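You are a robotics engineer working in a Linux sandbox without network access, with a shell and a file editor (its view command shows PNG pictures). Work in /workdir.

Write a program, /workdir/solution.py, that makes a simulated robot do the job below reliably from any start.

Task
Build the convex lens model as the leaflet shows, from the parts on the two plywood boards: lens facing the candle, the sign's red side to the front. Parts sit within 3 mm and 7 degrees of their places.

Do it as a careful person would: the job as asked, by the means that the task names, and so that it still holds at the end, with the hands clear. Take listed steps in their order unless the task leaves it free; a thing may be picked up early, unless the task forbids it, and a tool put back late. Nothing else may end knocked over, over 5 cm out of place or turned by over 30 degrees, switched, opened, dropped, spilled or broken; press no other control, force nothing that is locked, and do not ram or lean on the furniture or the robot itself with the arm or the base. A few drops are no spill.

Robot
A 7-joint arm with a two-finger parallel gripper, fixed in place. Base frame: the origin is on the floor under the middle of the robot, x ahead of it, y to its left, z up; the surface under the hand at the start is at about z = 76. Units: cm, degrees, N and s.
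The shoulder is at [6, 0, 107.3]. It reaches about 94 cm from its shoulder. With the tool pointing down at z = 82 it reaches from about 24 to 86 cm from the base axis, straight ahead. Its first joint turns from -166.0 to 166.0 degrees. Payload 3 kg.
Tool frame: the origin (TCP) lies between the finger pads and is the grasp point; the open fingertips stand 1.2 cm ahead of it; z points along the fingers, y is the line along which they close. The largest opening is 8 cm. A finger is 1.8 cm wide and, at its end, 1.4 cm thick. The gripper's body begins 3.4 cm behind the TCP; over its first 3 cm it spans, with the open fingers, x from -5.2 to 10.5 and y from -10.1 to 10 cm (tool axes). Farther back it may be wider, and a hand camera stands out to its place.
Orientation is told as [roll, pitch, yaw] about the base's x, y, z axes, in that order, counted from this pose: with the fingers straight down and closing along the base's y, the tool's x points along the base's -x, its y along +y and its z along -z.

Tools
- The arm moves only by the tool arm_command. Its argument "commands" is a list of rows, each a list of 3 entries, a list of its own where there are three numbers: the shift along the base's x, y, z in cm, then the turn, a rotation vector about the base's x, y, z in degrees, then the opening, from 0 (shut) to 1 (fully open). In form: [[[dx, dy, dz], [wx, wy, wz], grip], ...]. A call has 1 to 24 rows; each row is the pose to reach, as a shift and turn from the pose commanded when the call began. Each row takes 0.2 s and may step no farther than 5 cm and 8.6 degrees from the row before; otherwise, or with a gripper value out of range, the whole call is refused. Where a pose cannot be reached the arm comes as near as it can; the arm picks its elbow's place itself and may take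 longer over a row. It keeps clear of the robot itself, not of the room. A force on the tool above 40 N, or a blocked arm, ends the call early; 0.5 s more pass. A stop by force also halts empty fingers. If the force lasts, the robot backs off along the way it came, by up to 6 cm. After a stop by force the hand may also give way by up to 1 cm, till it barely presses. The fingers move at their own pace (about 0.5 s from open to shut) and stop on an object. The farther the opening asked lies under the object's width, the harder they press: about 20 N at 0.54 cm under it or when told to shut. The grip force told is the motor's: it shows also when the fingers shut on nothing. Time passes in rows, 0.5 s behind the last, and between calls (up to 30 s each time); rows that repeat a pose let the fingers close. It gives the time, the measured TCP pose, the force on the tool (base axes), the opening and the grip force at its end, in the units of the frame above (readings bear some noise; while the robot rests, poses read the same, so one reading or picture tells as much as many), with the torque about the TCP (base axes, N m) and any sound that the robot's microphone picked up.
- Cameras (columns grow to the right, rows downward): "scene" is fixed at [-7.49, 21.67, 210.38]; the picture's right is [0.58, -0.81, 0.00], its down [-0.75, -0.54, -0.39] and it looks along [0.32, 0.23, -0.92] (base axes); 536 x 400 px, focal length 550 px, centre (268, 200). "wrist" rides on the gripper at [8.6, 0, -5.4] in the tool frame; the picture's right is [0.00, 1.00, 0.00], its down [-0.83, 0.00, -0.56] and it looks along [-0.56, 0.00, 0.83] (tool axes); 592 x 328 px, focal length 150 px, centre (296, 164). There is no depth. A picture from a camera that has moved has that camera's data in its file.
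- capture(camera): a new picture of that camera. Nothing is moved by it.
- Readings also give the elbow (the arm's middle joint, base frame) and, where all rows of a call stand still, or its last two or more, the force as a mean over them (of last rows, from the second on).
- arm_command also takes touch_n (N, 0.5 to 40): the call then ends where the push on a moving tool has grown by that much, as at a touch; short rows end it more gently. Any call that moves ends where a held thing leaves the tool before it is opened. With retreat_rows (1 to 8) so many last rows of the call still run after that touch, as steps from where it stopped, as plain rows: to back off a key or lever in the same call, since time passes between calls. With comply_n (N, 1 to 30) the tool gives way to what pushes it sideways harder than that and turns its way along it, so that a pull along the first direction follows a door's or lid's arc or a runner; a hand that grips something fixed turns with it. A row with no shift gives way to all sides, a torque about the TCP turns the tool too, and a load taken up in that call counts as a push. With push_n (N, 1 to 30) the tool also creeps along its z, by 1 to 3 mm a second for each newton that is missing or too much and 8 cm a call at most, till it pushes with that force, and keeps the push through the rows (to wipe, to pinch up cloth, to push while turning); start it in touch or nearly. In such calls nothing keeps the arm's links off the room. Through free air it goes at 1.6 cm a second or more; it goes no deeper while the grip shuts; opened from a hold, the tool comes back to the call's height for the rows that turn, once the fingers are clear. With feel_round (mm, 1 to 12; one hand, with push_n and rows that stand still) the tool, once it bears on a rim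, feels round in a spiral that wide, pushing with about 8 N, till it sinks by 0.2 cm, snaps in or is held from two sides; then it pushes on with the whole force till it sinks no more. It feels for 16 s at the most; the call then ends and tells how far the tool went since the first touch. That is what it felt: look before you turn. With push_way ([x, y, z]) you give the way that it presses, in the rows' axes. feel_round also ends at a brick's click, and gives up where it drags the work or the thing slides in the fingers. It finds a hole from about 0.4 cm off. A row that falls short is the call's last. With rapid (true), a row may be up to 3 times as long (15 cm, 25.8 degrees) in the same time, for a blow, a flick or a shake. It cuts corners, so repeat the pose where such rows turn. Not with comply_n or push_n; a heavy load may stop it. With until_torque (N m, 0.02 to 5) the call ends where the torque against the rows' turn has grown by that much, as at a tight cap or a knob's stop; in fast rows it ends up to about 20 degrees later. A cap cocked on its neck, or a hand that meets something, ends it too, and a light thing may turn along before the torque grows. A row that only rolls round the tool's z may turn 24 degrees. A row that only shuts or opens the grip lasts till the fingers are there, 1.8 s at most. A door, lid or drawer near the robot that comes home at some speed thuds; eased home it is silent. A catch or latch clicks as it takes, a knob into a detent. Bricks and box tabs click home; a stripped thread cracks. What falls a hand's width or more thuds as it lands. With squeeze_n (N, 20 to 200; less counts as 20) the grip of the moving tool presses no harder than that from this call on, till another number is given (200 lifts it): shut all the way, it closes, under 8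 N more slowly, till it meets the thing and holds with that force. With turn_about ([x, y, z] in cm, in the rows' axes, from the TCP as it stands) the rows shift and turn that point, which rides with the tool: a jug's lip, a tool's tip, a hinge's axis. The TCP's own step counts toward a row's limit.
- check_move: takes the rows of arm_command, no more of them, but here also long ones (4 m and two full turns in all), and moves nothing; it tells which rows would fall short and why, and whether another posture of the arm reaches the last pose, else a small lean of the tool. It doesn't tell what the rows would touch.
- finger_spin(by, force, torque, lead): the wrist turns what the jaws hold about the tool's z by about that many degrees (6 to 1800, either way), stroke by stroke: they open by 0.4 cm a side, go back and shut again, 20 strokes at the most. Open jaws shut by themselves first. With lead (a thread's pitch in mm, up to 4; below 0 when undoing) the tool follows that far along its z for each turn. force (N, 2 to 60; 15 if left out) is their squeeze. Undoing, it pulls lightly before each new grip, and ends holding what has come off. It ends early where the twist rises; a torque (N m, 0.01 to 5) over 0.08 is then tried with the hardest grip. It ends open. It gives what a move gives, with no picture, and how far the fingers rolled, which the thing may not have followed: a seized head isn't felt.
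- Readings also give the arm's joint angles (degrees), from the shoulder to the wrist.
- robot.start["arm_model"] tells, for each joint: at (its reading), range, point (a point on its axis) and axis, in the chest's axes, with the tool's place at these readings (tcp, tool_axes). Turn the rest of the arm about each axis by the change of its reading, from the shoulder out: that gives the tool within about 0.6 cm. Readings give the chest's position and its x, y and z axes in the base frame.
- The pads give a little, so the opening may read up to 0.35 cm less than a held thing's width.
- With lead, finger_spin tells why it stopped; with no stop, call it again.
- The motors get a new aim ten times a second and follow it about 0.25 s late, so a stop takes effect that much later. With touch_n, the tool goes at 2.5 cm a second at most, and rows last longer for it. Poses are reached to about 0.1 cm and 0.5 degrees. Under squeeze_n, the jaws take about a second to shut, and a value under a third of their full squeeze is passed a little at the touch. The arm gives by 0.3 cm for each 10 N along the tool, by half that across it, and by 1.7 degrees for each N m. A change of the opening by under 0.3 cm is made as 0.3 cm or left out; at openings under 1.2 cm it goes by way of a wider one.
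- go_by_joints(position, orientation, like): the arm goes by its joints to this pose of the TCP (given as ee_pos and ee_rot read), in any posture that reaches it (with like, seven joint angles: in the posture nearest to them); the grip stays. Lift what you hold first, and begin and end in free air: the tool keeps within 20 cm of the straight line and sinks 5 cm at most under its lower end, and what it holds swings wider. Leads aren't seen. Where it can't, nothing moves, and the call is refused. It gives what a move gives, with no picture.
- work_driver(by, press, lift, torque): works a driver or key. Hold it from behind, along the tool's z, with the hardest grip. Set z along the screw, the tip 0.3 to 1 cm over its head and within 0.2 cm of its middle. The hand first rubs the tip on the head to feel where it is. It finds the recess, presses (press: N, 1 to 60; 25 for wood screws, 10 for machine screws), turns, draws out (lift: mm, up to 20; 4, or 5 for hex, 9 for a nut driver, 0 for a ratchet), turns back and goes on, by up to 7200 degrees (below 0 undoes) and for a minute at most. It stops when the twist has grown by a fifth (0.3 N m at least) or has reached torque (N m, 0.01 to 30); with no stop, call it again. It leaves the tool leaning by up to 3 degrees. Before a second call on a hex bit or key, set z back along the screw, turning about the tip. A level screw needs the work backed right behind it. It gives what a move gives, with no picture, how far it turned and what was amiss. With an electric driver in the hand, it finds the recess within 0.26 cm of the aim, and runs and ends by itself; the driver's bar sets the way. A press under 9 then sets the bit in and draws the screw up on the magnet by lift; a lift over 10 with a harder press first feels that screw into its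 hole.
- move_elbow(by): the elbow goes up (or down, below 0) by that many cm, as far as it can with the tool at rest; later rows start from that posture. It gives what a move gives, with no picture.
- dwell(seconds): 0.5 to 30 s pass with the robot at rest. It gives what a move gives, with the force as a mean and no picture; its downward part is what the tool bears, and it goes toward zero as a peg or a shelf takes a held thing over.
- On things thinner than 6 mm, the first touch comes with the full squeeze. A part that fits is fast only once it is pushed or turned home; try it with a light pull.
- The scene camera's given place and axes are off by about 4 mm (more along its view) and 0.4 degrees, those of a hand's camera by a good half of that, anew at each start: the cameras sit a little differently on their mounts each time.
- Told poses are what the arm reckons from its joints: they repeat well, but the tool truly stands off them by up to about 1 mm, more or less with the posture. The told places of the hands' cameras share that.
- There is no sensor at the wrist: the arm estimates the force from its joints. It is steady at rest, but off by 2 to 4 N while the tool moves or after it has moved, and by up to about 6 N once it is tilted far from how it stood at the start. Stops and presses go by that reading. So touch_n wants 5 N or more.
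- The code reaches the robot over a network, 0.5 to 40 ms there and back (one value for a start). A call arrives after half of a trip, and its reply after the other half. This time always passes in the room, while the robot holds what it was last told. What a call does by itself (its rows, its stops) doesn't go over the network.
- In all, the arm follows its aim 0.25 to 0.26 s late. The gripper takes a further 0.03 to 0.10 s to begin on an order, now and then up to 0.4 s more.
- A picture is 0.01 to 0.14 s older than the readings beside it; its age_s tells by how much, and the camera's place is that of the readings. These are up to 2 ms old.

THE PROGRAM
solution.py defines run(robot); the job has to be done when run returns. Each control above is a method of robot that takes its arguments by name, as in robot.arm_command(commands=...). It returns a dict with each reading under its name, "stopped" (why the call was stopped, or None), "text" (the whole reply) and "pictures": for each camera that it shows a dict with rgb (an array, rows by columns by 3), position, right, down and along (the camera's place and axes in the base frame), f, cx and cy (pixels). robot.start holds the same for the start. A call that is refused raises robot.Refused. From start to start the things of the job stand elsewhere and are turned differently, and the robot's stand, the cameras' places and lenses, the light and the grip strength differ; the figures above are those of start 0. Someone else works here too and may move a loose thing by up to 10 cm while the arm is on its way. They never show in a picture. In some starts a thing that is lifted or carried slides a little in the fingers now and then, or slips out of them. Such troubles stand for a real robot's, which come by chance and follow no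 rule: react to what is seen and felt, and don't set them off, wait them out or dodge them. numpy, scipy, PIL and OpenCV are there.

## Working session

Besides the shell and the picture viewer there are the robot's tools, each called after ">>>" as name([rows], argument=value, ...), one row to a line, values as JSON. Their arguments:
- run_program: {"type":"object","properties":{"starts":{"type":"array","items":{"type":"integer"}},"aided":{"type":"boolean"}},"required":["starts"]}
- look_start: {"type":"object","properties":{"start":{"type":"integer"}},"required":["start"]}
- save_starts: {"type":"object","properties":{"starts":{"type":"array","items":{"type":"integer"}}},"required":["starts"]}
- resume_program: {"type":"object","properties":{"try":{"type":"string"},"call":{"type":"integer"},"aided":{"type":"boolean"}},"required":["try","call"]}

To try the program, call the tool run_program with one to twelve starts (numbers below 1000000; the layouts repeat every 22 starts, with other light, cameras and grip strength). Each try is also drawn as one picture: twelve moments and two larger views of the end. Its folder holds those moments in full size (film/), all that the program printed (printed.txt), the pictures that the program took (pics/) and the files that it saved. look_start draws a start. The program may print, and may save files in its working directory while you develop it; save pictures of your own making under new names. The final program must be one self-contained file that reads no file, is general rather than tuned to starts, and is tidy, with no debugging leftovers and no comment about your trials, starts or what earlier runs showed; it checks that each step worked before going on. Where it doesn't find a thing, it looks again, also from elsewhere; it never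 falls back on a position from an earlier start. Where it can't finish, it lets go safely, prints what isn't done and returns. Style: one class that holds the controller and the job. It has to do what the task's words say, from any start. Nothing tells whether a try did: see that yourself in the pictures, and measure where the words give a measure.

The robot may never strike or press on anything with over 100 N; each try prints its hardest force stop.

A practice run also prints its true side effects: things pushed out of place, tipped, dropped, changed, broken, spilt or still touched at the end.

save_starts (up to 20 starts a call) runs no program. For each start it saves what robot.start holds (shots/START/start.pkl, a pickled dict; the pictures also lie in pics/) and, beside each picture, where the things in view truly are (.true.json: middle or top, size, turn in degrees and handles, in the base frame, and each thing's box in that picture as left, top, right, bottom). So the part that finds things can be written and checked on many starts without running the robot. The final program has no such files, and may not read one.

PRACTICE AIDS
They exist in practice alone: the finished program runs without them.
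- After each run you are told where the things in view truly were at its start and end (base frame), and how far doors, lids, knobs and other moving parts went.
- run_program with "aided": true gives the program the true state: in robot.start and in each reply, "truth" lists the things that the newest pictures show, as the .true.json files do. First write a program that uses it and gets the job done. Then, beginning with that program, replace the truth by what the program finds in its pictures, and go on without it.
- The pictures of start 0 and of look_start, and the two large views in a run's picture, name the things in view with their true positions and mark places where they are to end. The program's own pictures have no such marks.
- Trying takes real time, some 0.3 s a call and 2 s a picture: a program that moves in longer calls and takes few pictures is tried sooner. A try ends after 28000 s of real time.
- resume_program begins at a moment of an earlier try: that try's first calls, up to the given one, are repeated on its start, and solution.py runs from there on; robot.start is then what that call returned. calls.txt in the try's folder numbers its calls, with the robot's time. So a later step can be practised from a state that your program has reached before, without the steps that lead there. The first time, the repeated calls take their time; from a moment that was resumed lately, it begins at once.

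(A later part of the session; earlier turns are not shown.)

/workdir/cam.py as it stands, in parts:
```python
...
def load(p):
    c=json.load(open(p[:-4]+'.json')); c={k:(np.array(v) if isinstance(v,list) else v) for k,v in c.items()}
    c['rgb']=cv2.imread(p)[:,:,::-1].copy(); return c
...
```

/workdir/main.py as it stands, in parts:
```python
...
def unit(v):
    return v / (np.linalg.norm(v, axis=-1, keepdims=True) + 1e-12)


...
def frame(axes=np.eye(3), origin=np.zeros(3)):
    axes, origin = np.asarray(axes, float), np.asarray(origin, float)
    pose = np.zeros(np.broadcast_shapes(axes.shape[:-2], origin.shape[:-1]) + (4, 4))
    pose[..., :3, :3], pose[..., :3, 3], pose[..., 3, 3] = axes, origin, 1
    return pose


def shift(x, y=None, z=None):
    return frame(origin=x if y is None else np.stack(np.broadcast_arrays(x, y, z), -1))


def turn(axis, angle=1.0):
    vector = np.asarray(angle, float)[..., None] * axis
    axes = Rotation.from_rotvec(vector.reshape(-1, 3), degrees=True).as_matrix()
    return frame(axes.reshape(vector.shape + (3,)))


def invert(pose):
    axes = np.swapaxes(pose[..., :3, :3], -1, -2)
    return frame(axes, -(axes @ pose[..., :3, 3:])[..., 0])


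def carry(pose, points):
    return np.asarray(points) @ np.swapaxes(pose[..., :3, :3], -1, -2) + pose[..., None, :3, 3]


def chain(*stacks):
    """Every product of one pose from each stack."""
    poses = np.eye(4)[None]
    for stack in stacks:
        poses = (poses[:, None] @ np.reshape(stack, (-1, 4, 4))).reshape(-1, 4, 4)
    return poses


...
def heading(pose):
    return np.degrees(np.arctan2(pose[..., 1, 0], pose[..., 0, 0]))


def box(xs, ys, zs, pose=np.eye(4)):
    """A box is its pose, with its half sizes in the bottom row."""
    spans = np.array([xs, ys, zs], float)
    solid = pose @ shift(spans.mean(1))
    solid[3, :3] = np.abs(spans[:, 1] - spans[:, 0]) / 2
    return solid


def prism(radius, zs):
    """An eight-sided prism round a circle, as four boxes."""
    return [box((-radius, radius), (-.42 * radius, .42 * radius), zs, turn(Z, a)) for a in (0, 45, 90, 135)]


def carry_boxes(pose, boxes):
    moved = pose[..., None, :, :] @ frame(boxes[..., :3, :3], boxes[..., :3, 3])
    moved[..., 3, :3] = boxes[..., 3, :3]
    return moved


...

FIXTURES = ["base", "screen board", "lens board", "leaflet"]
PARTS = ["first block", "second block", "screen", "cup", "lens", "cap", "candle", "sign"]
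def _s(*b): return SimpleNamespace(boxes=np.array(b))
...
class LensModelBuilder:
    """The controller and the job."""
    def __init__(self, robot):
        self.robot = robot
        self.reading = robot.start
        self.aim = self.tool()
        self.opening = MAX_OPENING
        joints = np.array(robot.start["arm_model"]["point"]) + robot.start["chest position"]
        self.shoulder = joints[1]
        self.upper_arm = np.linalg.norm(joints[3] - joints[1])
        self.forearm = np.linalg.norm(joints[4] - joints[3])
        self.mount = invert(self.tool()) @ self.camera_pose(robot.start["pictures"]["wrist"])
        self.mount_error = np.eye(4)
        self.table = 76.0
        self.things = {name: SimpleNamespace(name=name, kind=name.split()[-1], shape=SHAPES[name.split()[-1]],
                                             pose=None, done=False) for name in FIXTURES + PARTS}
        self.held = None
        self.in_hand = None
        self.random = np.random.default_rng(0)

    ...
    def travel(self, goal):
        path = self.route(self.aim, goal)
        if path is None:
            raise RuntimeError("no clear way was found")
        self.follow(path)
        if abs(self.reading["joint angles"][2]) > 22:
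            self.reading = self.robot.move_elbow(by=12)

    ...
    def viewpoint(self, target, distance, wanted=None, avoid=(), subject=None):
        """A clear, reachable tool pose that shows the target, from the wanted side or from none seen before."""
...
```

```bash
cd /workdir; python3 - <<'E'
s=open('src/b_const.py').read()
s=s[:s.index('FIXTURES')].rstrip()+"\n\n"
open('src/b_const.py','w').write(s)
E
cat > src/b_shapes.py <<'E'
# What a camera can see of a thing is a list of marks: spots of one colour and bits of edge.
DARK, WOOD, CARD, GREEN, YELLOW, RED, WHITE, CORNER, OUTLINE, DARK_INSIDE, BRIGHT_INSIDE = range(11)
POINT, TANGENT, FACE, NEXT_FACE, KIND, SIZE = slice(0, 3), slice(3, 6), slice(6, 9), slice(9, 12), 12, 13


def marks(point, tangent, face, next_face, kind, size):
    vectors = np.hstack(np.broadcast_arrays(np.reshape(point, (-1, 3)), tangent, face, next_face))
    return np.column_stack([vectors, np.full(len(vectors), kind), np.full(len(vectors), size)])


def carry_marks(pose, rows):
    turned = (rows[:, :12].reshape(-1, 4, 3) @ pose[:3, :3].T).reshape(-1, 12)
    turned[:, POINT] += pose[:3, 3]
    return np.column_stack([turned, rows[:, 12:]])


def spaced(low, high, step):
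    count = max(round(abs(high - low) / step), 1)
    return low + (high - low) * (np.arange(count) + .5) / count, abs(high - low) / count


def stroke(a, b, face, next_face, kind, step):
    way = np.subtract(b, a)
    along, size = spaced(0, np.linalg.norm(way), step)
    return marks(a + along[:, None] * unit(way), unit(way), face, next_face, kind, size)


def paint(xs, ys, z, colour, step):
    (x, dx), (y, dy) = spaced(*xs, step), spaced(*ys, step)
    return marks(list(product(x, y, [z])), X, Z, Z, colour, dx * dy)


def patch(xs, ys, z, colour, step):
    """A rectangle that is darker or brighter than the face round it."""
    corners = [(xs[0], ys[0], z), (xs[1], ys[0], z), (xs[1], ys[1], z), (xs[0], ys[1], z)]
    kind = DARK_INSIDE if colour == DARK else BRIGHT_INSIDE
    return np.vstack([stroke(corners[i - 1], corners[i], Z, Z, kind, step) for i in range(4)]
                     + [paint(xs, ys, z, colour, 2 * step)])


def cuboid(half, colour, step, bevel=0.0):
    rows = []
    for i in range(3):
        axes, (a, b, c) = np.roll(np.eye(3), i, 0), np.roll(half, i)
        u, v, w = axes.T
        for side in (-1, 1):
            rows.append(carry_marks(frame(axes * side), paint((-a, a), (-b, b), c, colour, 1.6 * step)))
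            for other in (-1, 1):
                corner = side * (a - bevel) * u + other * (b - bevel) * v
                rows.append(stroke(corner - (c - bevel) * w, corner + (c - bevel) * w, side * u, other * v, CORNER, step))
    return np.vstack(rows)


def revolve(rows, count):
    return np.vstack([carry_marks(pose, rows) for pose in turn(Z, np.arange(count) * 360 / count)])


def ring(radius, z, face, next_face, kind, step):
    count = int(np.clip(2 * np.pi * radius / step, 12, 48))
    return revolve(marks((radius, 0, z), Y, face, next_face, kind, 2 * np.pi * radius / count), count)


def disc(radii, z, face, colour, step):
    places, width = spaced(*radii, 1.6 * step)
    rows = np.vstack([ring(r, z, face, face, colour, 1.6 * step) for r in places])
    rows[:, SIZE] *= width
    return rows


def wall(radii, zs, colour, step):
    """The side of a cylinder or cone: its colour, and the lines along it that may form its outline."""
    a, b = np.array([radii[0], 0, zs[0]]), np.array([radii[1], 0, zs[1]])
    face = unit(np.cross(Y, b - a))
    left, right = turn(Z, [-7.5, 7.5])[:, :3, :3] @ face
    spots = stroke(a, b, face, face, colour, 2 * step)
    spots[:, SIZE] *= np.pi * sum(radii) / 16
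    return np.vstack([revolve(stroke(a, b, left, right, OUTLINE, step), 24), revolve(spots, 16)])


def drum(radii, zs, colour, step):
    side = unit(np.array([zs[1] - zs[0], 0, radii[0] - radii[1]]))
    return np.vstack([wall(radii, zs, colour, step), ring(radii[0], zs[0], -Z, side, CORNER, step),
                      ring(radii[1], zs[1], Z, side, CORNER, step)])


def recolour(rows, face, colour):
    rows[(rows[:, KIND] <= WHITE) & (rows[:, FACE] @ face > .9), KIND] = colour
    return rows


def without(rows, xs, ys, zs):
    spans = np.array([xs, ys, zs])
    return rows[((rows[:, POINT] < spans[:, 0]) | (rows[:, POINT] > spans[:, 1])).any(1)]


def shape(rows, boxes, corners=None, twins=np.eye(4), stances=np.eye(4), grips=()):
    """Twins are the turns that leave a thing looking the same; stances are the ways it can rest."""
    boxes = np.array(boxes)
    if corners is None:
        corners = carry(boxes[0], np.array(list(product((-1, 1), repeat=3))) * boxes[0][3, :3])
    return SimpleNamespace(marks=np.vstack(rows), boxes=boxes, corners=corners, twins=chain(twins),
                           stances=chain(stances), grips=grips, size=np.ptp(corners, axis=0).max())


def rims(*circles):
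    return carry(turn(Z, np.arange(0, 360, 22.5)), [(r, 0, z) for r, z in circles]).reshape(-1, 3)


def slab(half):
    return box(*((-h, h) for h in half))


def make_shapes():
    """Each thing in its own frame. The base and the boards have theirs in the middle of their tops."""
    every = np.arange(0, 360, 15.)
    flip = turn(Z, [0, 180])
    shapes = {}

    plate = carry_marks(shift(0, 0, -1.2), cuboid((18.5, 6.25, 1.2), DARK, 1.0))
    boss = np.vstack([drum((2.9, 2.72), (0, 1.15), CARD, .5), disc((0, 2.72), 1.15, Z, CARD, .5)])
    shapes["base"] = shape(
        [without(plate, (-3.5, 2.5), (-3, 3), (-1, 1)), carry_marks(shift(-.52, 0, 0), boss),
         patch((-16.26, -13.74), (2.14, 4.66), 0, DARK, .25), patch((-16.26, -13.74), (-4.66, -2.14), 0, DARK, .25),
         patch((2, 11.2), (-5.2, -4.8), 0, DARK, .4), carry_marks(shift(14, 0, 0), ring(1.68, 0, Z, Z, DARK_INSIDE, .3)),
         patch((-13.05, -4.5), (-.09, .09), 0, WHITE, .5), patch((3.45, 11.83), (-.09, .09), 0, WHITE, .5),
         patch((-.61, -.43), (3.8, 5.84), 0, WHITE, .3), patch((-.61, -.43), (-5.84, -3.8), 0, WHITE, .3)],
        [box((-18.5, 18.5), (-6.25, 6.25), (-2.4, 0))] + [shift(-.52, 0, 0) @ b for b in prism(2.9, (0, 1.15))])

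    bar = without(cuboid((1.2, 1.2, 1.6), CARD, .25, .04), (-.25, .25), (-2, 2), (0, 2))
    notch = without(patch((-.205, .205), (0, 1.6), 1.2, DARK, .25), (-.2, .2), (1.59, 2), (0, 2))
    shapes["block"] = shape(
        [bar, without(without(patch((-.205, .205), (-1.2, 1.2), 1.6, DARK, .25), (-1, 1), (1.19, 2), (0, 2)),
                      (-1, 1), (-2, -1.19), (0, 2))] + [carry_marks(t @ turn(X, 90), notch) for t in flip],
        [slab((1.2, 1.2, 1.6))], twins=flip,
        stances=[np.eye(4), turn(X, 90), turn(Y, 90), turn(X, 180)])

    shapes["screen"] = shape([cuboid((5.5, .15, 5.75), WHITE, .5)], [slab((5.5, .15, 5.75))],
                             twins=chain(flip, turn(Y, [0, 180])), stances=[np.eye(4), turn(X, 90)])
    shapes["sign"] = shape([recolour(cuboid((4.5, .15, 2.5), CARD, .4), -Y, RED)], [slab((4.5, .15, 2.5))],
                           stances=turn(X, [0, 90, -90]))

    slope = np.array([.993, 0, .116])
    shapes["cup"] = shape(
        [wall((3.32, 2.5), (.5, 7.6), WHITE, .6), ring(3.48, .12, -Z, slope, CORNER, .5), ring(2.5, 7.6, Z, slope, CORNER, .35),
         without(disc((0, 2.4), 7.05, Z, WHITE, .5), (-3, 3), (-.5, .5), (0, 9)),
         patch((-2.15, 2.15), (-.34, .34), 7.05, DARK, .2)],
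        prism(3.5, (0, 1)) + prism(3.25, (1, 3.3)) + prism(3.0, (3.3, 5.5)) + prism(2.75, (5.5, 7.6)),
        rims((3.5, 0), (2.5, 7.6)), flip, [np.eye(4), *chain(turn(Y, 97), turn(Z, [0, 45, 90, 135]))])

    shapes["lens"] = shape([ring(2.5, 0, Z, -Z, CORNER, .35)], prism(2.5, (-.4, .4)), rims((2.5, 0), (.1, .4), (.1, -.4)),
                           chain(turn(Z, every), turn(X, [0, 180])), [turn(Y, 90), np.eye(4)])

    shapes["cap"] = shape(
        [drum((1.6, 1.6), (-.9, .9), GREEN, .25), disc((0, 1.6), -.9, -Z, GREEN, .3), disc((.85, 1.4), .9, Z, WHITE, .25),
         ring(1.43, .9, Z, Z, BRIGHT_INSIDE, .25), ring(.82, .9, Z, Z, DARK_INSIDE, .25)],
        prism(1.6, (-.9, .9)), rims((1.6, -.9), (1.6, .9)), turn(Z, every), turn(Y, [0, 90, 180]))

    shapes["candle"] = shape(
        [drum((.65, .65), (-3.6, 3.05), YELLOW, .3), drum((.65, .22), (3.05, 3.6), YELLOW, .3)],
        prism(.65, (-3.6, 3.6)) + [box((-.1, .1), (-.1, .1), (3.6, 4.4))], rims((.65, -3.6), (.65, 3.05)), turn(Z, every),
        turn(Y, [0, 90]))

    board = carry_marks(shift(0, 0, -.8), cuboid((9.5, 9, .8), WOOD, 1.0))
    solid = [box((-9.5, 9.5), (-9, 9), (-1.6, 0))]
    shapes["screen board"] = shape([board], solid)
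    shapes["lens board"] = shape([board, patch((-4.4, -3.6), (-6.33, -2.27), 0, DARK, .3)], solid)

    sheet = turn(X, 60)
    print_ = [without(paint((-21, 21), (0, 29.7), 0, WHITE, 3), (0, 20), (0, 9), (-1, 1)),
              patch((1, 19.2), (1.4, 7.6), 0, DARK, .7), stroke((-21, 0, 0), (-21, 29.7, 0), Z, -Z, CORNER, 1.5),
              stroke((21, 0, 0), (21, 29.7, 0), Z, -Z, CORNER, 1.5), stroke((-21, 29.7, 0), (21, 29.7, 0), Z, -Z, CORNER, 1.5)]
    print_ += [stroke((-20, v, 0), (20, v, 0), Z, Z, CORNER, 2) for v in (.7, 9.4, 18.2, 26.9)]
    print_ += [stroke((u, 9.4, 0), (u, 26.9, 0), Z, Z, CORNER, 2) for u in (-10.1, 0, 10.1)]
    shapes["leaflet"] = shape([carry_marks(sheet, np.vstack(print_))],
                              [box((-12, 12), (-1.8, 20), (-2.3, 0)), box((-21.5, 21.5), (-.5, 30.5), (-3, .5), sheet)])
    return shapes


SHAPES = make_shapes()
FIXTURES = ["base", "screen board", "lens board", "leaflet"]
PARTS = ["first block", "second block", "screen", "cup", "lens", "cap", "candle", "sign"]
# Where parts stand in the slots of their boards, and where they go on the base
STORED = {"screen": ("screen board", shift(0, 6, 4.55)), "sign": ("screen board", shift(0, .5, 1.3)),
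          "lens": ("lens board", shift(-4, -4.3, 1.3) @ turn(Y, 90)), "candle": ("lens board", shift(5, -5, 2.4))}
PLACES = {"first block": shift(-15, 3.4, .7), "second block": shift(-15, -3.4, .7),
          "screen": shift(-15, 0, 6.45) @ turn(Z, 90), "cup": shift(-.52, 0, 0) @ turn(Z, 90),
          "lens": shift(-.52, 0, 8.3) @ turn(Y, 90), "cap": shift(14, 0, .3), "candle": shift(14, 0, 3.6),
          "sign": shift(6.6, -5, 1.3)}


E
sed -i 's/shape=SHAPES\[name.split()\[-1\]\]/shape=SHAPES.get(name) or SHAPES["block"]/; s/kind=name.split()\[-1\], //' src/c_arm.py
python3 - <<'E'
s=open('/workdir/src/b_shapes.py').read()
s=s.replace("[shift(-.52, 0, 0) @ b for b in prism(2.9, (0, 1.15))]","list(carry_boxes(shift(-.52, 0, 0), np.array(prism(2.9, (0, 1.15))))) ").replace("))))) )",")))))) ").replace(") \n",")\n")
s=s.replace("corners = carry(boxes[0], np.array","corners = carry(boxes[0], np.array")
open('/workdir/src/b_shapes.py','w').write(s)
E
cat > build.sh <<'E'
#!/bin/bash
cd /workdir; cat src/[a-z]_*.py > main.py
E
chmod +x build.sh; ls src; ./build.sh; python3 -c "
from main import *
for k,s in SHAPES.items(): print(k,s.marks.shape,(s.marks[:,KIND]<=WHITE).sum(),s.boxes.shape,s.size)"
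cat > devtruth.py <<'E'
from main import *
import json,pickle
def truth_of(start):
    seen={}
    for c in ('scene','wrist'):
        for t in json.load(open(f'/workdir/shots/{start%22}/pics/000_{c}.true.json'))['things']: seen[(t['name'],tuple(t['centre']))]=t
    return list(seen.values())
def layout_of(things):
    b=[t for t in things if t['name']=='lens model base'][0]
    return int(np.argmin([np.linalg.norm(np.subtract([t for t in truth_of(s) if t['name']=='lens model base'][0]['centre'],b['centre'])) for s in range(22)]))
def rough(things):
    P={}
    for t in things:
        n=t['name'];p=shift(np.array(t['centre'],float))@turn(Z,t['yaw'])
        if n=='lens model base':P['base']=p@shift(0,0,.6)
        elif n=='slotted block':P['second block' if 'first block' in P else 'first block']=p
        elif n=='white screen board':P['screen']=p
        elif n=='red title sign':P['sign']=p;P['screen board']=p@invert(STORED['sign'][1])
        elif n=='slit paper cup':P['cup']=p@shift(0,0,-3.8)
        elif n=='round glass lens':P['lens']=p@turn(X,90);P['lens board']=p@turn(Z,90)@shift(4,4.3,-1.3)
        elif n=='green bottle cap':P['cap']=p
        elif n=='yellow candle':P['candle']=p
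        elif n=='lens model leaflet':P['leaflet']=p@shift(0,-9.65,-12.5)
    return P
E
python3 - <<'E'
from devtruth import *
for s in range(22):
    T=truth_of(s);P=rough(T)
    lb=[t for t in T if t['name']=='lens parts board']
    r=invert(P['base'])@P['leaflet'] if 'leaflet' in P else None
    print(s,np.round((invert(P['lens board'])@P['candle'])[:3,3],1),None if r is None else (np.round(r[:3,3],1),heading(r).round()))
E
```

```text
a_math.py
b_const.py
b_shapes.py
c_arm.py
d_look.py
base (1144, 14) 555 (5, 4, 4) 37.0
block (417, 14) 251 (1, 4, 4) 3.2
screen (632, 14) 448 (1, 4, 4) 11.5
sign (408, 14) 268 (1, 4, 4) 9.0
cup (563, 14) 140 (16, 4, 4) 7.600000000000001
lens (44, 14) 0 (4, 4, 4) 5.0
cap (425, 14) 122 (4, 4, 4) 3.2
candle (819, 14) 192 (5, 4, 4) 6.650000000000002
screen board (466, 14) 310 (1, 4, 4) 19.0
lens board (507, 14) 317 (1, 4, 4) 19.0
leaflet (416, 14) 171 (2, 4, 4) 24.0
0 [ 5.1 -4.9  2.4] None
1 [ 5.  -4.9  2.4] (array([19.1, 16.9, -0.1]), np.float64(-2.0))
2 [ 5.1 -4.9  2.4] None
3 [ 5.  -4.9  2.4] None
4 [ 5.  -5.   2.4] None
5 [ 4.9 -5.   2.4] None
6 [ 5.  -4.9  2.4] None
7 [ 5.1 -5.   2.4] None
8 [ 5.1 -4.9  2.4] None
9 [ 5.  -4.9  2.4] None
10 [ 5.1 -4.9  2.4] None
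11 [ 5.  -5.   2.4] (array([17. , 21.2, -0.1]), np.float64(5.0))
12 [ 5.  -5.   2.4] None
13 [ 4.9 -5.   2.4] None
14 [ 5.  -4.9  2.4] None
15 [ 5.  -4.9  2.4] None
16 [ 5.  -5.1  2.4] None
17 [ 5.1 -5.   2.4] None
18 [ 5.  -4.9  2.4] None
19 [ 4.9 -4.9  2.4] (array([24.9, 22.5, -0.1]), np.float64(2.0))
20 [ 5.  -4.8  2.4] None
21 [ 5.  -4.9  2.4] (array([18.8, 10.3, -0.1]), np.float64(-10.0))
```

```bash
cd /workdir; cat > solution.py <<'E'
import sys,pickle,json; sys.path.insert(0,'/workdir')
from devtruth import *
def run(robot):
    b=LensModelBuilder(robot); T=b.things; log=[]
    P=rough(truth_of(layout_of(robot.start['truth'])))
    B=P['base'] if P['base'][:2,1]@P['base'][:2,3]>0 else P['base']@turn(Z,180)
    P.setdefault('leaflet',B@shift(19,11,0))
    for n in P: T[n].pose=P[n]
    log.append(('start',robot.start,robot.start['pictures']['wrist']));log.append(('scene',robot.start,robot.start['pictures']['scene']))
    def snap(n):
        r=robot.capture(camera='wrist'); log.append((n,b.reading,r['pictures']['wrist']))
    for x in (-18,18):
        p=B@shift(x,-8,31)@turn(Z,90)@DOWN
        b.travel(p); snap('high')
    def see(n,off,d,az,el,avoid=()):
        t=carry(T[n].pose,[off])[0]; w=None if az is None else (turn(Z,az+heading(T[n].pose))@turn(Y,-el))[:3,0]
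        p=b.viewpoint(t,d,w,avoid,subject=T[n])
        if p is None: print('no view',n,d,az,el); return
        b.travel(p); snap(n); return unit((p@b.mount)[:3,3]-t)
    for n,off,d in (('lens board',(0,0,2),21),('cup',(0,0,5),12),('cap',(0,0,0),11),('base',(0,0,0),15),('screen board',(0,0,2),23),('first block',(0,0,0),11),('second block',(0,0,0),11)):
        if n=='base':
            for a in ((8,14,-90,65),(0,15,0,55),(-8,14,90,65)): see('base',(a[0],0,0),*a[1:])
            continue
        s=see(n,off,d,None,None)
        if s is not None: see(n,off,d,None,None,[s])
    pickle.dump((P,log),open('log.pkl','wb'))
    print([int(l[1]['joint angles'][2]) for l in log])
E
```

```text
(no output)
```

>>> run_program(starts=[0,1,3,4,6,7,8,11,12,15,17,20], aided=true)

```text
start 0: the program ran to its end; ended at 56 s after 37 calls; force stops 0; side effects: none; picture: runs/010_start0/film.png
truly, at the start (base frame, cm): lens model base middle [38.5, 55.5, 77.8], turned -45.0 degrees; slotted block middle [8.1, 67.2, 79.2], turned 156.0 degrees; slotted block middle [26.5, 77.8, 77.2], turned -127.0 degrees; white screen board middle [15.8, 79.3, 82.1], turned -45.0 degrees; red title sign middle [12.0, 75.5, 78.9], turned -45.0 degrees; slit paper cup middle [56.0, 38.9, 81.4], turned -136.0 degrees; round glass lens middle [51.4, 30.6, 78.9], turned -143.0 degrees; green bottle cap middle [64.7, 24.0, 78.5], turned 9.0 degrees; yellow candle middle [56.4, 23.0, 80.0], turned 127.0 degrees; lens parts board middle [57.3, 30.0, 76.8], turned -53.0 degrees
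truly, at the end (base frame, cm): lens model base middle [38.5, 55.5, 77.8], turned -45.0 degrees; slotted block middle [8.1, 67.2, 79.2], turned 156.0 degrees; slotted block middle [26.5, 77.8, 77.2], turned -127.0 degrees; white screen board middle [15.8, 79.3, 82.1], turned -45.0 degrees; red title sign middle [12.0, 75.5, 78.9], turned -45.0 degrees; slit paper cup middle [56.0, 38.9, 81.4], turned -136.0 degrees; round glass lens middle [51.4, 30.6, 78.9], turned -143.0 degrees; green bottle cap middle [64.7, 24.0, 78.5], turned 9.0 degrees; yellow candle middle [56.4, 23.0, 80.0], turned 127.0 degrees; screen parts board middle [11.7, 75.2, 76.8], turned -45.0 degrees; candle middle [38.2, 93.3, 80.4], turned -25.0 degrees; lighter trigger middle [15.7, 95.8, 77.0], slid to -0.0 (shut 0.0, open 0.8); gas lighter middle [17.1, 95.0, 77.0], turned -45.0 degrees; candle snuffer middle [22.3, 102.1, 77.4], turned -41.0 degrees; steel dish middle [34.6, 108.2, 77.1], turned -45.0 degrees; tealight middle [24.0, 116.0, 77.1], turned -45.0 degrees
truly, parts that move: lighter trigger slides from 0 (shut) to 8 (open) mm: -0 at the start, -0 to -0 on the way, -0 at the end
[0, 0, 11, -1, -10, 0, 0, 16, 9, 1, 11, 13, 17, 18, 10, 9, 21, 5, 13]

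start 1: the program ran to its end; ended at 53 s after 40 calls; force stops 0; side effects: none; picture: runs/010_start1/film.png
truly, at the start (base frame, cm): lens model base middle [29.6, 45.8, 77.8], turned -48.0 degrees; slotted block middle [6.4, 84.6, 77.2], turned 97.0 degrees; slotted block middle [18.2, 70.1, 77.2], turned -58.0 degrees; white screen board middle [11.2, 72.0, 82.1], turned -66.0 degrees; red title sign middle [6.3, 69.9, 78.9], turned -66.0 degrees; slit paper cup middle [60.9, 16.9, 80.8], turned -163.0 degrees; round glass lens middle [45.4, 23.4, 78.9], turned -135.0 degrees; green bottle cap middle [48.4, 19.9, 78.5], turned -105.0 degrees; yellow candle middle [51.3, 16.6, 80.0], turned 135.0 degrees; lens model leaflet middle [62.3, 49.1, 90.8], turned -50.0 degrees; lens parts board middle [51.3, 23.7, 76.8], turned -45.0 degrees
truly, at the end (base frame, cm): lens model base middle [29.6, 45.8, 77.8], turned -48.0 degrees; slotted block middle [6.4, 84.6, 77.2], turned 97.0 degrees; slotted block middle [18.2, 70.1, 77.2], turned -58.0 degrees; white screen board middle [11.2, 72.0, 82.1], turned -66.0 degrees; red title sign middle [6.3, 69.9, 78.9], turned -66.0 degrees; slit paper cup middle [60.9, 16.9, 80.8], turned -163.0 degrees; candle middle [31.1, 86.3, 80.4], turned -25.0 degrees; screen parts board middle [5.9, 69.7, 76.8], turned -66.0 degrees; lighter trigger middle [8.7, 88.7, 77.0], slid to -0.0 (shut 0.0, open 0.8); gas lighter middle [10.0, 88.0, 77.0], turned -45.0 degrees; candle snuffer middle [15.2, 95.0, 77.4], turned -41.0 degrees; steel dish middle [27.6, 101.1, 77.1], turned -45.0 degrees; paper lens cup middle [56.8, 91.2, 79.8], turned -21.0 degrees; convex lens middle [57.1, 91.9, 84.2], turned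 -35.0 degrees; card sign middle [62.8, 82.7, 76.4], turned -45.0 degrees; medium-focus convex lens stand middle [36.8, 114.6, 82.0], turned -37.0 degrees
truly, parts that move: lighter trigger slides from 0 (shut) to 8 (open) mm: -0 at the start, -0 to -0 on the way, -0 at the end; matchbox tray slides from 0 (shut) to 98 (open) mm: 0 at the start, 0 to 0 on the way, 0 at the end
[0, 0, 24, -1, -8, -4, -3, 5, 15, 7, 10, 11, 14, 26, 17, 7, -18, -11, -12]

start 3: the program ran to its end; ended at 62 s after 40 calls; force stops 0; side effects: none; picture: runs/010_start3/film.png
truly, at the start (base frame, cm): lens model base middle [35.0, 51.2, 77.8], turned -32.0 degrees; slotted block middle [1.1, 73.5, 79.2], turned -95.0 degrees; slotted block middle [10.9, 84.5, 79.2], turned 10.0 degrees; white screen board middle [16.8, 77.4, 82.1], turned -45.0 degrees; red title sign middle [13.0, 73.6, 78.9], turned -45.0 degrees; slit paper cup middle [59.8, 32.0, 81.4], turned 94.0 degrees; round glass lens middle [50.1, 24.8, 78.9], turned -122.0 degrees; green bottle cap middle [54.8, 13.9, 77.5], turned -25.0 degrees; yellow candle middle [57.4, 19.5, 80.0], turned 148.0 degrees; lens parts board middle [55.8, 26.4, 76.8], turned -32.0 degrees
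truly, at the end (base frame, cm): lens model base middle [35.0, 51.2, 77.8], turned -32.0 degrees; slotted block middle [6.5, 70.9, 79.2], turned -93.0 degrees; slotted block middle [10.9, 84.5, 79.2], turned 10.0 degrees; white screen board middle [16.8, 77.4, 82.1], turned -45.0 degrees; red title sign middle [13.0, 73.6, 78.9], turned -45.0 degrees; slit paper cup middle [59.8, 32.0, 81.4], turned 94.0 degrees; round glass lens middle [50.1, 24.8, 78.9], turned -122.0 degrees; green bottle cap middle [54.8, 13.9, 77.5], turned -25.0 degrees; yellow candle middle [57.4, 19.5, 80.0], turned 148.0 degrees; screen parts board middle [12.7, 73.2, 76.8], turned -45.0 degrees; lighter trigger middle [12.2, 92.2, 77.0], slid to -0.0 (shut 0.0, open 0.8); gas lighter middle [13.5, 91.5, 77.0], turned -45.0 degrees; candle snuffer middle [18.8, 98.5, 77.4], turned -41.0 degrees; candle middle [34.6, 89.8, 80.4], turned -25.0 degrees; tealight middle [20.5, 112.4, 77.1], turned -45.0 degrees; matchbox middle [-8.5, 116.0, 77.2], turned -45.0 degrees
truly, parts that move: lighter trigger slides from 0 (shut) to 8 (open) mm: -0 at the start, -0 to -0 on the way, -0 at the end; matchbox tray slides from 0 (shut) to 98 (open) mm: 0 at the start, 0 to 0 on the way, 0 at the end
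[1, 1, 30, 11, 4, 10, 8, 18, 17, 0, 11, 23, 24, 11, 1, 2, 13, 10, 11]

start 4: the program ran to its end; ended at 64 s after 40 calls; force stops 0; side effects: none; picture: runs/010_start4/film.png
truly, at the start (base frame, cm): lens model base middle [42.7, 50.6, 77.8], turned -41.0 degrees; slotted block middle [17.6, 76.4, 79.2], turned -64.0 degrees; slotted block middle [12.6, 72.8, 79.2], turned 127.0 degrees; white screen board middle [20.7, 76.5, 82.1], turned -58.0 degrees; red title sign middle [16.1, 73.7, 78.9], turned -58.0 degrees; slit paper cup middle [64.5, 33.6, 81.4], turned 46.0 degrees; round glass lens middle [58.3, 28.0, 78.9], turned -134.0 degrees; green bottle cap middle [72.6, 29.8, 78.5], turned -152.0 degrees; yellow candle middle [64.3, 21.2, 80.0], turned 136.0 degrees; lens parts board middle [64.2, 28.3, 76.8], turned -44.0 degrees
truly, at the end (base frame, cm): lens model base middle [42.7, 50.6, 77.8], turned -41.0 degrees; slotted block middle [17.6, 76.4, 79.2], turned -64.0 degrees; slotted block middle [12.6, 72.8, 79.2], turned 127.0 degrees; white screen board middle [20.7, 76.5, 82.1], turned -58.0 degrees; red title sign middle [16.1, 73.7, 78.9], turned -58.0 degrees; slit paper cup middle [64.5, 33.6, 81.4], turned 46.0 degrees; round glass lens middle [58.3, 28.0, 78.9], turned -134.0 degrees; green bottle cap middle [66.8, 25.0, 78.5], turned -150.0 degrees; yellow candle middle [64.3, 21.2, 80.0], turned 136.0 degrees; screen parts board middle [15.7, 73.4, 76.8], turned -58.0 degrees; gas lighter middle [20.6, 91.5, 77.0], turned -45.0 degrees; candle snuffer middle [25.8, 98.5, 77.4], turned -41.0 degrees; candle middle [41.7, 89.8, 80.4], turned -25.0 degrees
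truly, parts that move: lighter trigger slides from 0 (shut) to 8 (open) mm: -0 at the start, -0 to -0 on the way, -0 at the end
[1, 1, 25, 9, 1, 11, 10, 17, -9, 17, 14, 14, 18, 18, -10, -5, 16, 20, 9]

start 6: the program ran to its end; ended at 60 s after 40 calls; force stops 0; side effects: none; picture: runs/010_start6/film.png
truly, at the start (base frame, cm): lens model base middle [40.7, 49.6, 77.8], turned 161.0 degrees; slotted block middle [22.3, 69.8, 79.2], turned -108.0 degrees; slotted block middle [10.5, 70.8, 79.2], turned -20.0 degrees; white screen board middle [20.1, 80.7, 82.1], turned -45.0 degrees; red title sign middle [16.3, 77.0, 78.9], turned -45.0 degrees; slit paper cup middle [66.6, 34.5, 81.4], turned 40.0 degrees; round glass lens middle [59.8, 29.5, 78.9], turned -140.0 degrees; green bottle cap middle [61.7, 25.0, 78.5], turned 166.0 degrees; yellow candle middle [65.1, 22.2, 80.0], turned 130.0 degrees
truly, at the end (base frame, cm): lens model base middle [40.7, 49.6, 77.8], turned 161.0 degrees; slotted block middle [22.3, 69.8, 79.2], turned -108.0 degrees; slotted block middle [10.5, 70.8, 79.2], turned -20.0 degrees; white screen board middle [20.1, 80.7, 82.1], turned -45.0 degrees; red title sign middle [16.3, 77.0, 78.9], turned -45.0 degrees; slit paper cup middle [66.6, 34.5, 81.4], turned 40.0 degrees; round glass lens middle [59.8, 29.5, 78.9], turned -140.0 degrees; green bottle cap middle [61.7, 25.0, 78.5], turned 166.0 degrees; yellow candle middle [65.1, 22.2, 80.0], turned 130.0 degrees; screen parts board middle [16.0, 76.6, 76.8], turned -45.0 degrees; lighter trigger middle [19.3, 92.2, 77.0], slid to -0.0 (shut 0.0, open 0.8); gas lighter middle [20.6, 91.5, 77.0], turned -45.0 degrees; candle snuffer middle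 [25.8, 98.5, 77.4], turned -41.0 degrees; candle middle [41.7, 89.8, 80.4], turned -25.0 degrees
truly, parts that move: lighter trigger slides from 0 (shut) to 8 (open) mm: -0 at the start, -0 to -0 on the way, -0 at the end
[5, 5, -6, -26, -16, -3, 0, -9, 1, 4, 11, -16, -17, 0, 18, 18, 6, 10, 0]

start 7: the program ran to its end; ended at 63 s after 38 calls; force stops 0; side effects: none; picture: runs/010_start7/film.png
truly, at the start (base frame, cm): lens model base middle [38.7, 55.1, 77.8], turned -57.0 degrees; slotted block middle [3.8, 79.2, 79.2], turned 23.0 degrees; slotted block middle [22.9, 76.4, 77.2], turned 9.0 degrees; white screen board middle [12.7, 77.4, 82.1], turned -40.0 degrees; red title sign middle [9.2, 73.4, 78.9], turned -40.0 degrees; slit paper cup middle [59.7, 32.7, 81.4], turned 10.0 degrees; round glass lens middle [50.8, 27.4, 78.9], turned -147.0 degrees; green bottle cap middle [59.8, 15.5, 77.6], turned 59.0 degrees; yellow candle middle [55.2, 19.4, 80.0], turned 123.0 degrees
truly, at the end (base frame, cm): lens model base middle [38.7, 55.1, 77.8], turned -57.0 degrees; slotted block middle [3.8, 79.2, 79.2], turned 23.0 degrees; slotted block middle [22.9, 76.4, 77.2], turned 9.0 degrees; white screen board middle [12.7, 77.4, 82.1], turned -40.0 degrees; red title sign middle [9.2, 73.4, 78.9], turned -40.0 degrees; slit paper cup middle [59.7, 32.7, 81.4], turned 10.0 degrees; round glass lens middle [50.8, 27.4, 78.9], turned -147.0 degrees; green bottle cap middle [59.8, 15.5, 77.6], turned 59.0 degrees; yellow candle middle [55.2, 19.4, 80.0], turned 123.0 degrees; candle middle [34.6, 89.8, 80.4], turned -25.0 degrees; screen parts board middle [8.9, 73.0, 76.8], turned -40.0 degrees; lighter trigger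 middle [12.2, 92.2, 77.0], slid to -0.0 (shut 0.0, open 0.8); gas lighter middle [13.5, 91.5, 77.0], turned -45.0 degrees; candle snuffer middle [18.8, 98.5, 77.4], turned -41.0 degrees; steel dish middle [31.1, 104.7, 77.1], turned -45.0 degrees; tealight middle [20.5, 112.4, 77.1], turned -45.0 degrees
truly, parts that move: lighter trigger slides from 0 (shut) to 8 (open) mm: -0 at the start, -0 to -0 on the way, -0 at the end; matchbox tray slides from 0 (shut) to 98 (open) mm: 0 at the start, 0 to 0 on the way, 0 at the end
[28, 28, 20, 8, 1, 4, 4, 4, 5, -16, -9, 8, 11, 17, 9, 12, 15, 12, -19]

start 8: the program ran to its end; ended at 54 s after 39 calls; force stops 0; side effects: none; picture: runs/010_start8/film.png
truly, at the start (base frame, cm): lens model base middle [38.4, 48.2, 77.8], turned -34.0 degrees; slotted block middle [4.3, 64.0, 79.2], turned -44.0 degrees; slotted block middle [10.0, 52.3, 77.2], turned -110.0 degrees; white screen board middle [9.9, 69.7, 82.1], turned -44.0 degrees; red title sign middle [6.2, 65.9, 78.9], turned -44.0 degrees; slit paper cup middle [59.5, 27.1, 81.4], turned -10.0 degrees; round glass lens middle [51.4, 21.3, 78.9], turned -145.0 degrees; green bottle cap middle [61.0, 16.9, 78.5], turned 125.0 degrees; yellow candle middle [56.1, 13.5, 80.0], turned 125.0 degrees; screen parts board middle [5.9, 65.5, 76.8], turned -44.0 degrees
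truly, at the end (base frame, cm): lens model base middle [38.4, 48.2, 77.8], turned -34.0 degrees; slotted block middle [4.3, 64.0, 79.2], turned -44.0 degrees; slotted block middle [10.0, 52.3, 77.2], turned -110.0 degrees; white screen board middle [9.9, 69.7, 82.1], turned -44.0 degrees; red title sign middle [6.2, 65.9, 78.9], turned -44.0 degrees; slit paper cup middle [59.5, 27.1, 81.4], turned -10.0 degrees; round glass lens middle [51.4, 21.3, 78.9], turned -145.0 degrees; green bottle cap middle [61.0, 16.9, 78.5], turned 125.0 degrees; yellow candle middle [56.1, 13.5, 80.0], turned 125.0 degrees; screen parts board middle [5.9, 65.5, 76.8], turned -44.0 degrees; lighter trigger middle [12.2, 85.2, 77.0], slid to -0.0 (shut 0.0, open 0.8); gas lighter middle [13.5, 84.4, 77.0], turned -45.0 degrees; candle middle [34.6, 82.7, 80.4], turned -25.0 degrees; candle snuffer middle [18.7, 91.5, 77.4], turned -41.0 degrees
truly, parts that move: lighter trigger slides from 0 (shut) to 8 (open) mm: -0 at the start, -0 to -0 on the way, -0 at the end
[20, 20, 9, -8, -19, -7, -5, 5, -7, -20, 1, 6, 20, 25, 28, 13, 9, 9, -13]

start 11: the program ran to its end; ended at 54 s after 37 calls; force stops 0; side effects: none; picture: runs/010_start11/film.png
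truly, at the start (base frame, cm): lens model base middle [32.4, 49.2, 77.8], turned -52.0 degrees; slotted block middle [18.8, 68.2, 79.2], turned -25.0 degrees; slotted block middle [2.3, 75.7, 79.2], turned -27.0 degrees; white screen board middle [14.3, 76.3, 82.1], turned -41.0 degrees; red title sign middle [10.8, 72.3, 78.9], turned -41.0 degrees; slit paper cup middle [63.1, 30.6, 80.8], turned -159.0 degrees; round glass lens middle [48.2, 24.7, 78.9], turned -144.0 degrees; green bottle cap middle [55.7, 21.2, 78.5], turned 43.0 degrees; yellow candle middle [52.9, 17.0, 80.0], turned 126.0 degrees; lens parts board middle [54.0, 24.0, 76.8], turned -54.0 degrees; lens model leaflet middle [66.6, 55.4, 90.8], turned -47.0 degrees
truly, at the end (base frame, cm): lens model base middle [32.4, 49.2, 77.8], turned -52.0 degrees; slotted block middle [18.8, 68.2, 79.2], turned -25.0 degrees; slotted block middle [2.3, 75.7, 79.2], turned -27.0 degrees; white screen board middle [14.3, 76.3, 82.1], turned -41.0 degrees; red title sign middle [10.8, 72.3, 78.9], turned -41.0 degrees; slit paper cup middle [63.1, 30.6, 80.8], turned -159.0 degrees; round glass lens middle [48.2, 24.7, 78.9], turned -144.0 degrees; green bottle cap middle [55.7, 21.2, 78.5], turned 43.0 degrees; yellow candle middle [52.9, 17.0, 80.0], turned 126.0 degrees; screen parts board middle [10.5, 71.9, 76.8], turned -41.0 degrees; lighter trigger middle [12.2, 92.2, 77.0], slid to -0.0 (shut 0.0, open 0.8); gas lighter middle [13.5, 91.5, 77.0], turned -45.0 degrees; candle snuffer middle [18.8, 98.5, 77.4], turned -41.0 degrees; candle middle [34.6, 89.8, 80.4], turned -25.0 degrees; matchbox middle [-8.5, 116.0, 77.2], turned -45.0 degrees; matchbox tray middle [-8.5, 116.0, 76.7], slid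 to 0.0 (shut 0.0, open 9.8)
truly, parts that move: lighter trigger slides from 0 (shut) to 8 (open) mm: -0 at the start, -0 to -0 on the way, -0 at the end; matchbox tray slides from 0 (shut) to 98 (open) mm: 0 at the start, 0 to 0 on the way, 0 at the end
[1, 1, 25, 3, -3, -9, -10, 0, 0, -7, 8, 16, 22, 18, 10, -8, -2, 1, 19]

start 12: the program ran to its end; ended at 51 s after 35 calls; force stops 0; side effects: none; picture: runs/010_start12/film.png
truly, at the start (base frame, cm): lens model base middle [28.8, 51.6, 77.8], turned -44.0 degrees; slotted block middle [7.5, 65.7, 77.2], turned -37.0 degrees; slotted block middle [-0.3, 66.6, 79.2], turned -53.0 degrees; white screen board middle [4.7, 81.1, 82.1], turned -44.0 degrees; red title sign middle [1.0, 77.3, 78.9], turned -44.0 degrees; slit paper cup middle [50.7, 37.4, 81.4], turned 17.0 degrees; round glass lens middle [42.5, 27.3, 78.9], turned -129.0 degrees; green bottle cap middle [34.9, 24.0, 77.5], turned 137.0 degrees; yellow candle middle [49.0, 21.1, 80.0], turned 141.0 degrees; lens parts board middle [48.4, 28.1, 76.8], turned -39.0 degrees
truly, at the end (base frame, cm): lens model base middle [28.8, 51.6, 77.8], turned -44.0 degrees; slotted block middle [7.5, 65.7, 77.2], turned -37.0 degrees; slotted block middle [-0.3, 66.6, 79.2], turned -53.0 degrees; white screen board middle [4.7, 81.1, 82.1], turned -44.0 degrees; red title sign middle [1.0, 77.3, 78.9], turned -44.0 degrees; slit paper cup middle [50.7, 37.4, 81.4], turned 17.0 degrees; round glass lens middle [42.5, 27.3, 78.9], turned -129.0 degrees; green bottle cap middle [34.9, 24.0, 77.5], turned 137.0 degrees; yellow candle middle [49.0, 21.1, 80.0], turned 141.0 degrees; screen parts board middle [0.7, 76.9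, 76.8], turned -44.0 degrees; lighter trigger middle [5.1, 92.2, 77.0], slid to -0.0 (shut 0.0, open 0.8); gas lighter middle [6.4, 91.5, 77.0], turned -45.0 degrees; candle snuffer middle [11.6, 98.5, 77.4], turned -41.0 degrees; candle middle [27.5, 89.8, 80.4], turned -25.0 degrees; steel dish middle [24.0, 104.7, 77.1], turned -45.0 degrees; tealight middle [13.4, 112.4, 77.1], turned -45.0 degrees
truly, parts that move: lighter trigger slides from 0 (shut) to 8 (open) mm: -0 at the start, -0 to -0 on the way, -0 at the end
[3, 3, 15, -6, -12, -17, -10, 9, 8, 7, 13, 15, 18, 20, 0, 0, 9, 12, 2]

start 15: the program ran to its end; ended at 63 s after 40 calls; force stops 0; side effects: none; picture: runs/010_start15/film.png
truly, at the start (base frame, cm): lens model base middle [40.5, 56.9, 77.8], turned -44.0 degrees; slotted block middle [8.9, 79.5, 79.2], turned -112.0 degrees; slotted block middle [18.4, 68.9, 79.2], turned -168.0 degrees; white screen board middle [20.1, 79.5, 82.1], turned -43.0 degrees; red title sign middle [16.5, 75.6, 78.9], turned -43.0 degrees; slit paper cup middle [61.5, 42.9, 81.4], turned 133.0 degrees; round glass lens middle [55.6, 32.5, 78.9], turned -133.0 degrees; green bottle cap middle [75.0, 34.5, 77.7], turned 81.0 degrees; yellow candle middle [61.8, 25.9, 80.0], turned 137.0 degrees; lens parts board middle [61.5, 32.9, 76.8], turned -43.0 degrees
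truly, at the end (base frame, cm): lens model base middle [40.5, 56.9, 77.8], turned -44.0 degrees; slotted block middle [8.9, 79.5, 79.2], turned -112.0 degrees; slotted block middle [18.4, 68.9, 79.2], turned -168.0 degrees; white screen board middle [20.1, 79.5, 82.1], turned -43.0 degrees; red title sign middle [16.5, 75.6, 78.9], turned -43.0 degrees; slit paper cup middle [61.5, 42.9, 81.4], turned 133.0 degrees; round glass lens middle [55.6, 32.5, 78.9], turned -133.0 degrees; green bottle cap middle [75.0, 34.5, 77.7], turned 81.0 degrees; yellow candle middle [61.8, 25.9, 80.0], turned 137.0 degrees; screen parts board middle [16.1, 75.2, 76.8], turned -43.0 degrees; lighter trigger middle [19.3, 99.3, 77.0], slid to -0.0 (shut 0.0, open 0.8); gas lighter middle [20.6, 98.6, 77.0], turned -45.0 degrees; candle snuffer middle [25.8, 105.6, 77.4], turned -41.0 degrees; candle middle [41.7, 96.9, 80.4], turned -25.0 degrees
truly, parts that move: lighter trigger slides from 0 (shut) to 8 (open) mm: -0 at the start, -0 to -0 on the way, -0 at the end; matchbox tray slides from 0 (shut) to 98 (open) mm: 0 at the start, 0 to 0 on the way, 0 at the end
[1, 1, 33, 21, 13, 2, 8, 3, 6, -10, -7, 15, 18, 21, 13, 18, 11, 6, -4]

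start 17: the program ran to its end; ended at 53 s after 36 calls; force stops 0; side effects: none; picture: runs/010_start17/film.png
truly, at the start (base frame, cm): lens model base middle [24.2, 48.6, 77.8], turned 149.0 degrees; slotted block middle [-6.7, 67.9, 77.2], turned 106.0 degrees; slotted block middle [1.2, 74.1, 79.2], turned 85.0 degrees; white screen board middle [8.5, 79.0, 82.1], turned -43.0 degrees; red title sign middle [4.9, 75.1, 78.9], turned -43.0 degrees; slit paper cup middle [49.1, 36.3, 81.4], turned -139.0 degrees; round glass lens middle [43.1, 28.7, 78.9], turned -136.0 degrees; green bottle cap middle [59.5, 27.7, 78.5], turned 52.0 degrees; yellow candle middle [48.9, 21.7, 80.0], turned 134.0 degrees; screen parts board middle [4.5, 74.8, 76.8], turned -43.0 degrees
truly, at the end (base frame, cm): lens model base middle [24.2, 48.6, 77.8], turned 149.0 degrees; slotted block middle [-6.7, 67.9, 77.2], turned 106.0 degrees; slotted block middle [1.2, 74.1, 79.2], turned 85.0 degrees; white screen board middle [8.5, 79.0, 82.1], turned -43.0 degrees; red title sign middle [4.9, 75.1, 78.9], turned -43.0 degrees; slit paper cup middle [49.1, 36.3, 81.4], turned -139.0 degrees; round glass lens middle [43.1, 28.7, 78.9], turned -136.0 degrees; green bottle cap middle [59.5, 27.7, 78.5], turned 52.0 degrees; yellow candle middle [48.9, 21.7, 80.0], turned 134.0 degrees; screen parts board middle [4.5, 74.8, 76.8], turned -43.0 degrees; lighter trigger middle [5.1, 92.2, 77.0], slid to -0.0 (shut 0.0, open 0.8); gas lighter middle [6.4, 91.5, 77.0], turned -45.0 degrees; candle snuffer middle [11.7, 98.5, 77.4], turned -41.0 degrees; candle middle [27.6, 89.8, 80.4], turned -25.0 degrees; steel dish middle [24.0, 104.7, 77.1], turned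 -45.0 degrees
truly, parts that move: lighter trigger slides from 0 (shut) to 8 (open) mm: -0 at the start, -0 to -0 on the way, -0 at the end; matchbox tray slides from 0 (shut) to 98 (open) mm: 0 at the start, 0 to 0 on the way, 0 at the end
[7, 7, 10, -13, -21, -14, -8, -14, -21, -11, 10, -16, -13, -2, 15, 14, 4, 0, 11]

start 20: the program ran to its end; ended at 43 s after 36 calls; force stops 0; side effects: none; picture: runs/010_start20/film.png
truly, at the start (base frame, cm): lens model base middle [58.4, 16.1, 77.8], turned -88.0 degrees; slotted block middle [53.6, 47.2, 79.2], turned -116.0 degrees; slotted block middle [61.1, 58.6, 77.2], turned 177.0 degrees; white screen board middle [63.2, 46.2, 82.1], turned -92.0 degrees; red title sign middle [57.9, 46.4, 78.9], turned -92.0 degrees; slit paper cup middle [63.7, -19.3, 81.4], turned -151.0 degrees; round glass lens middle [52.5, -11.0, 78.9], turned -176.0 degrees; green bottle cap middle [49.2, -16.1, 78.5], turned 48.0 degrees; yellow candle middle [52.6, -20.0, 80.0], turned 94.0 degrees
truly, at the end (base frame, cm): lens model base middle [58.4, 16.1, 77.8], turned -88.0 degrees; slotted block middle [53.6, 47.2, 79.2], turned -116.0 degrees; slotted block middle [61.1, 58.6, 77.2], turned 177.0 degrees; white screen board middle [63.2, 46.2, 82.1], turned -92.0 degrees; red title sign middle [57.9, 46.4, 78.9], turned -92.0 degrees; slit paper cup middle [63.7, -19.3, 81.4], turned -151.0 degrees; round glass lens middle [52.5, -11.0, 78.9], turned -176.0 degrees; green bottle cap middle [49.2, -16.1, 78.5], turned 48.0 degrees; yellow candle middle [52.6, -20.0, 80.0], turned 94.0 degrees; screen parts board middle [57.4, 46.4, 76.8], turned -92.0 degrees; gas lighter middle [74.3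, 60.2, 77.0], turned -90.0 degrees; candle snuffer middle [82.9, 61.4, 77.4], turned -86.0 degrees; candle middle [88.0, 44.0, 80.4], turned -70.0 degrees; matchbox middle [76.0, 93.0, 77.2], turned -90.0 degrees; matchbox tray middle [76.0, 93.0, 76.7], slid to 0.0 (shut 0.0, open 9.8); tealight middle [94.0, 70.0, 77.1], turned -90.0 degrees
truly, parts that move: matchbox tray slides from 0 (shut) to 98 (open) mm: 0 at the start, 0 to 0 on the way, 0 at the end
[0, 0, 10, -10, -17, -11, -12, 11, 17, 10, 8, 7, 12, 13, 28, 16, 5, 0, 13]
```

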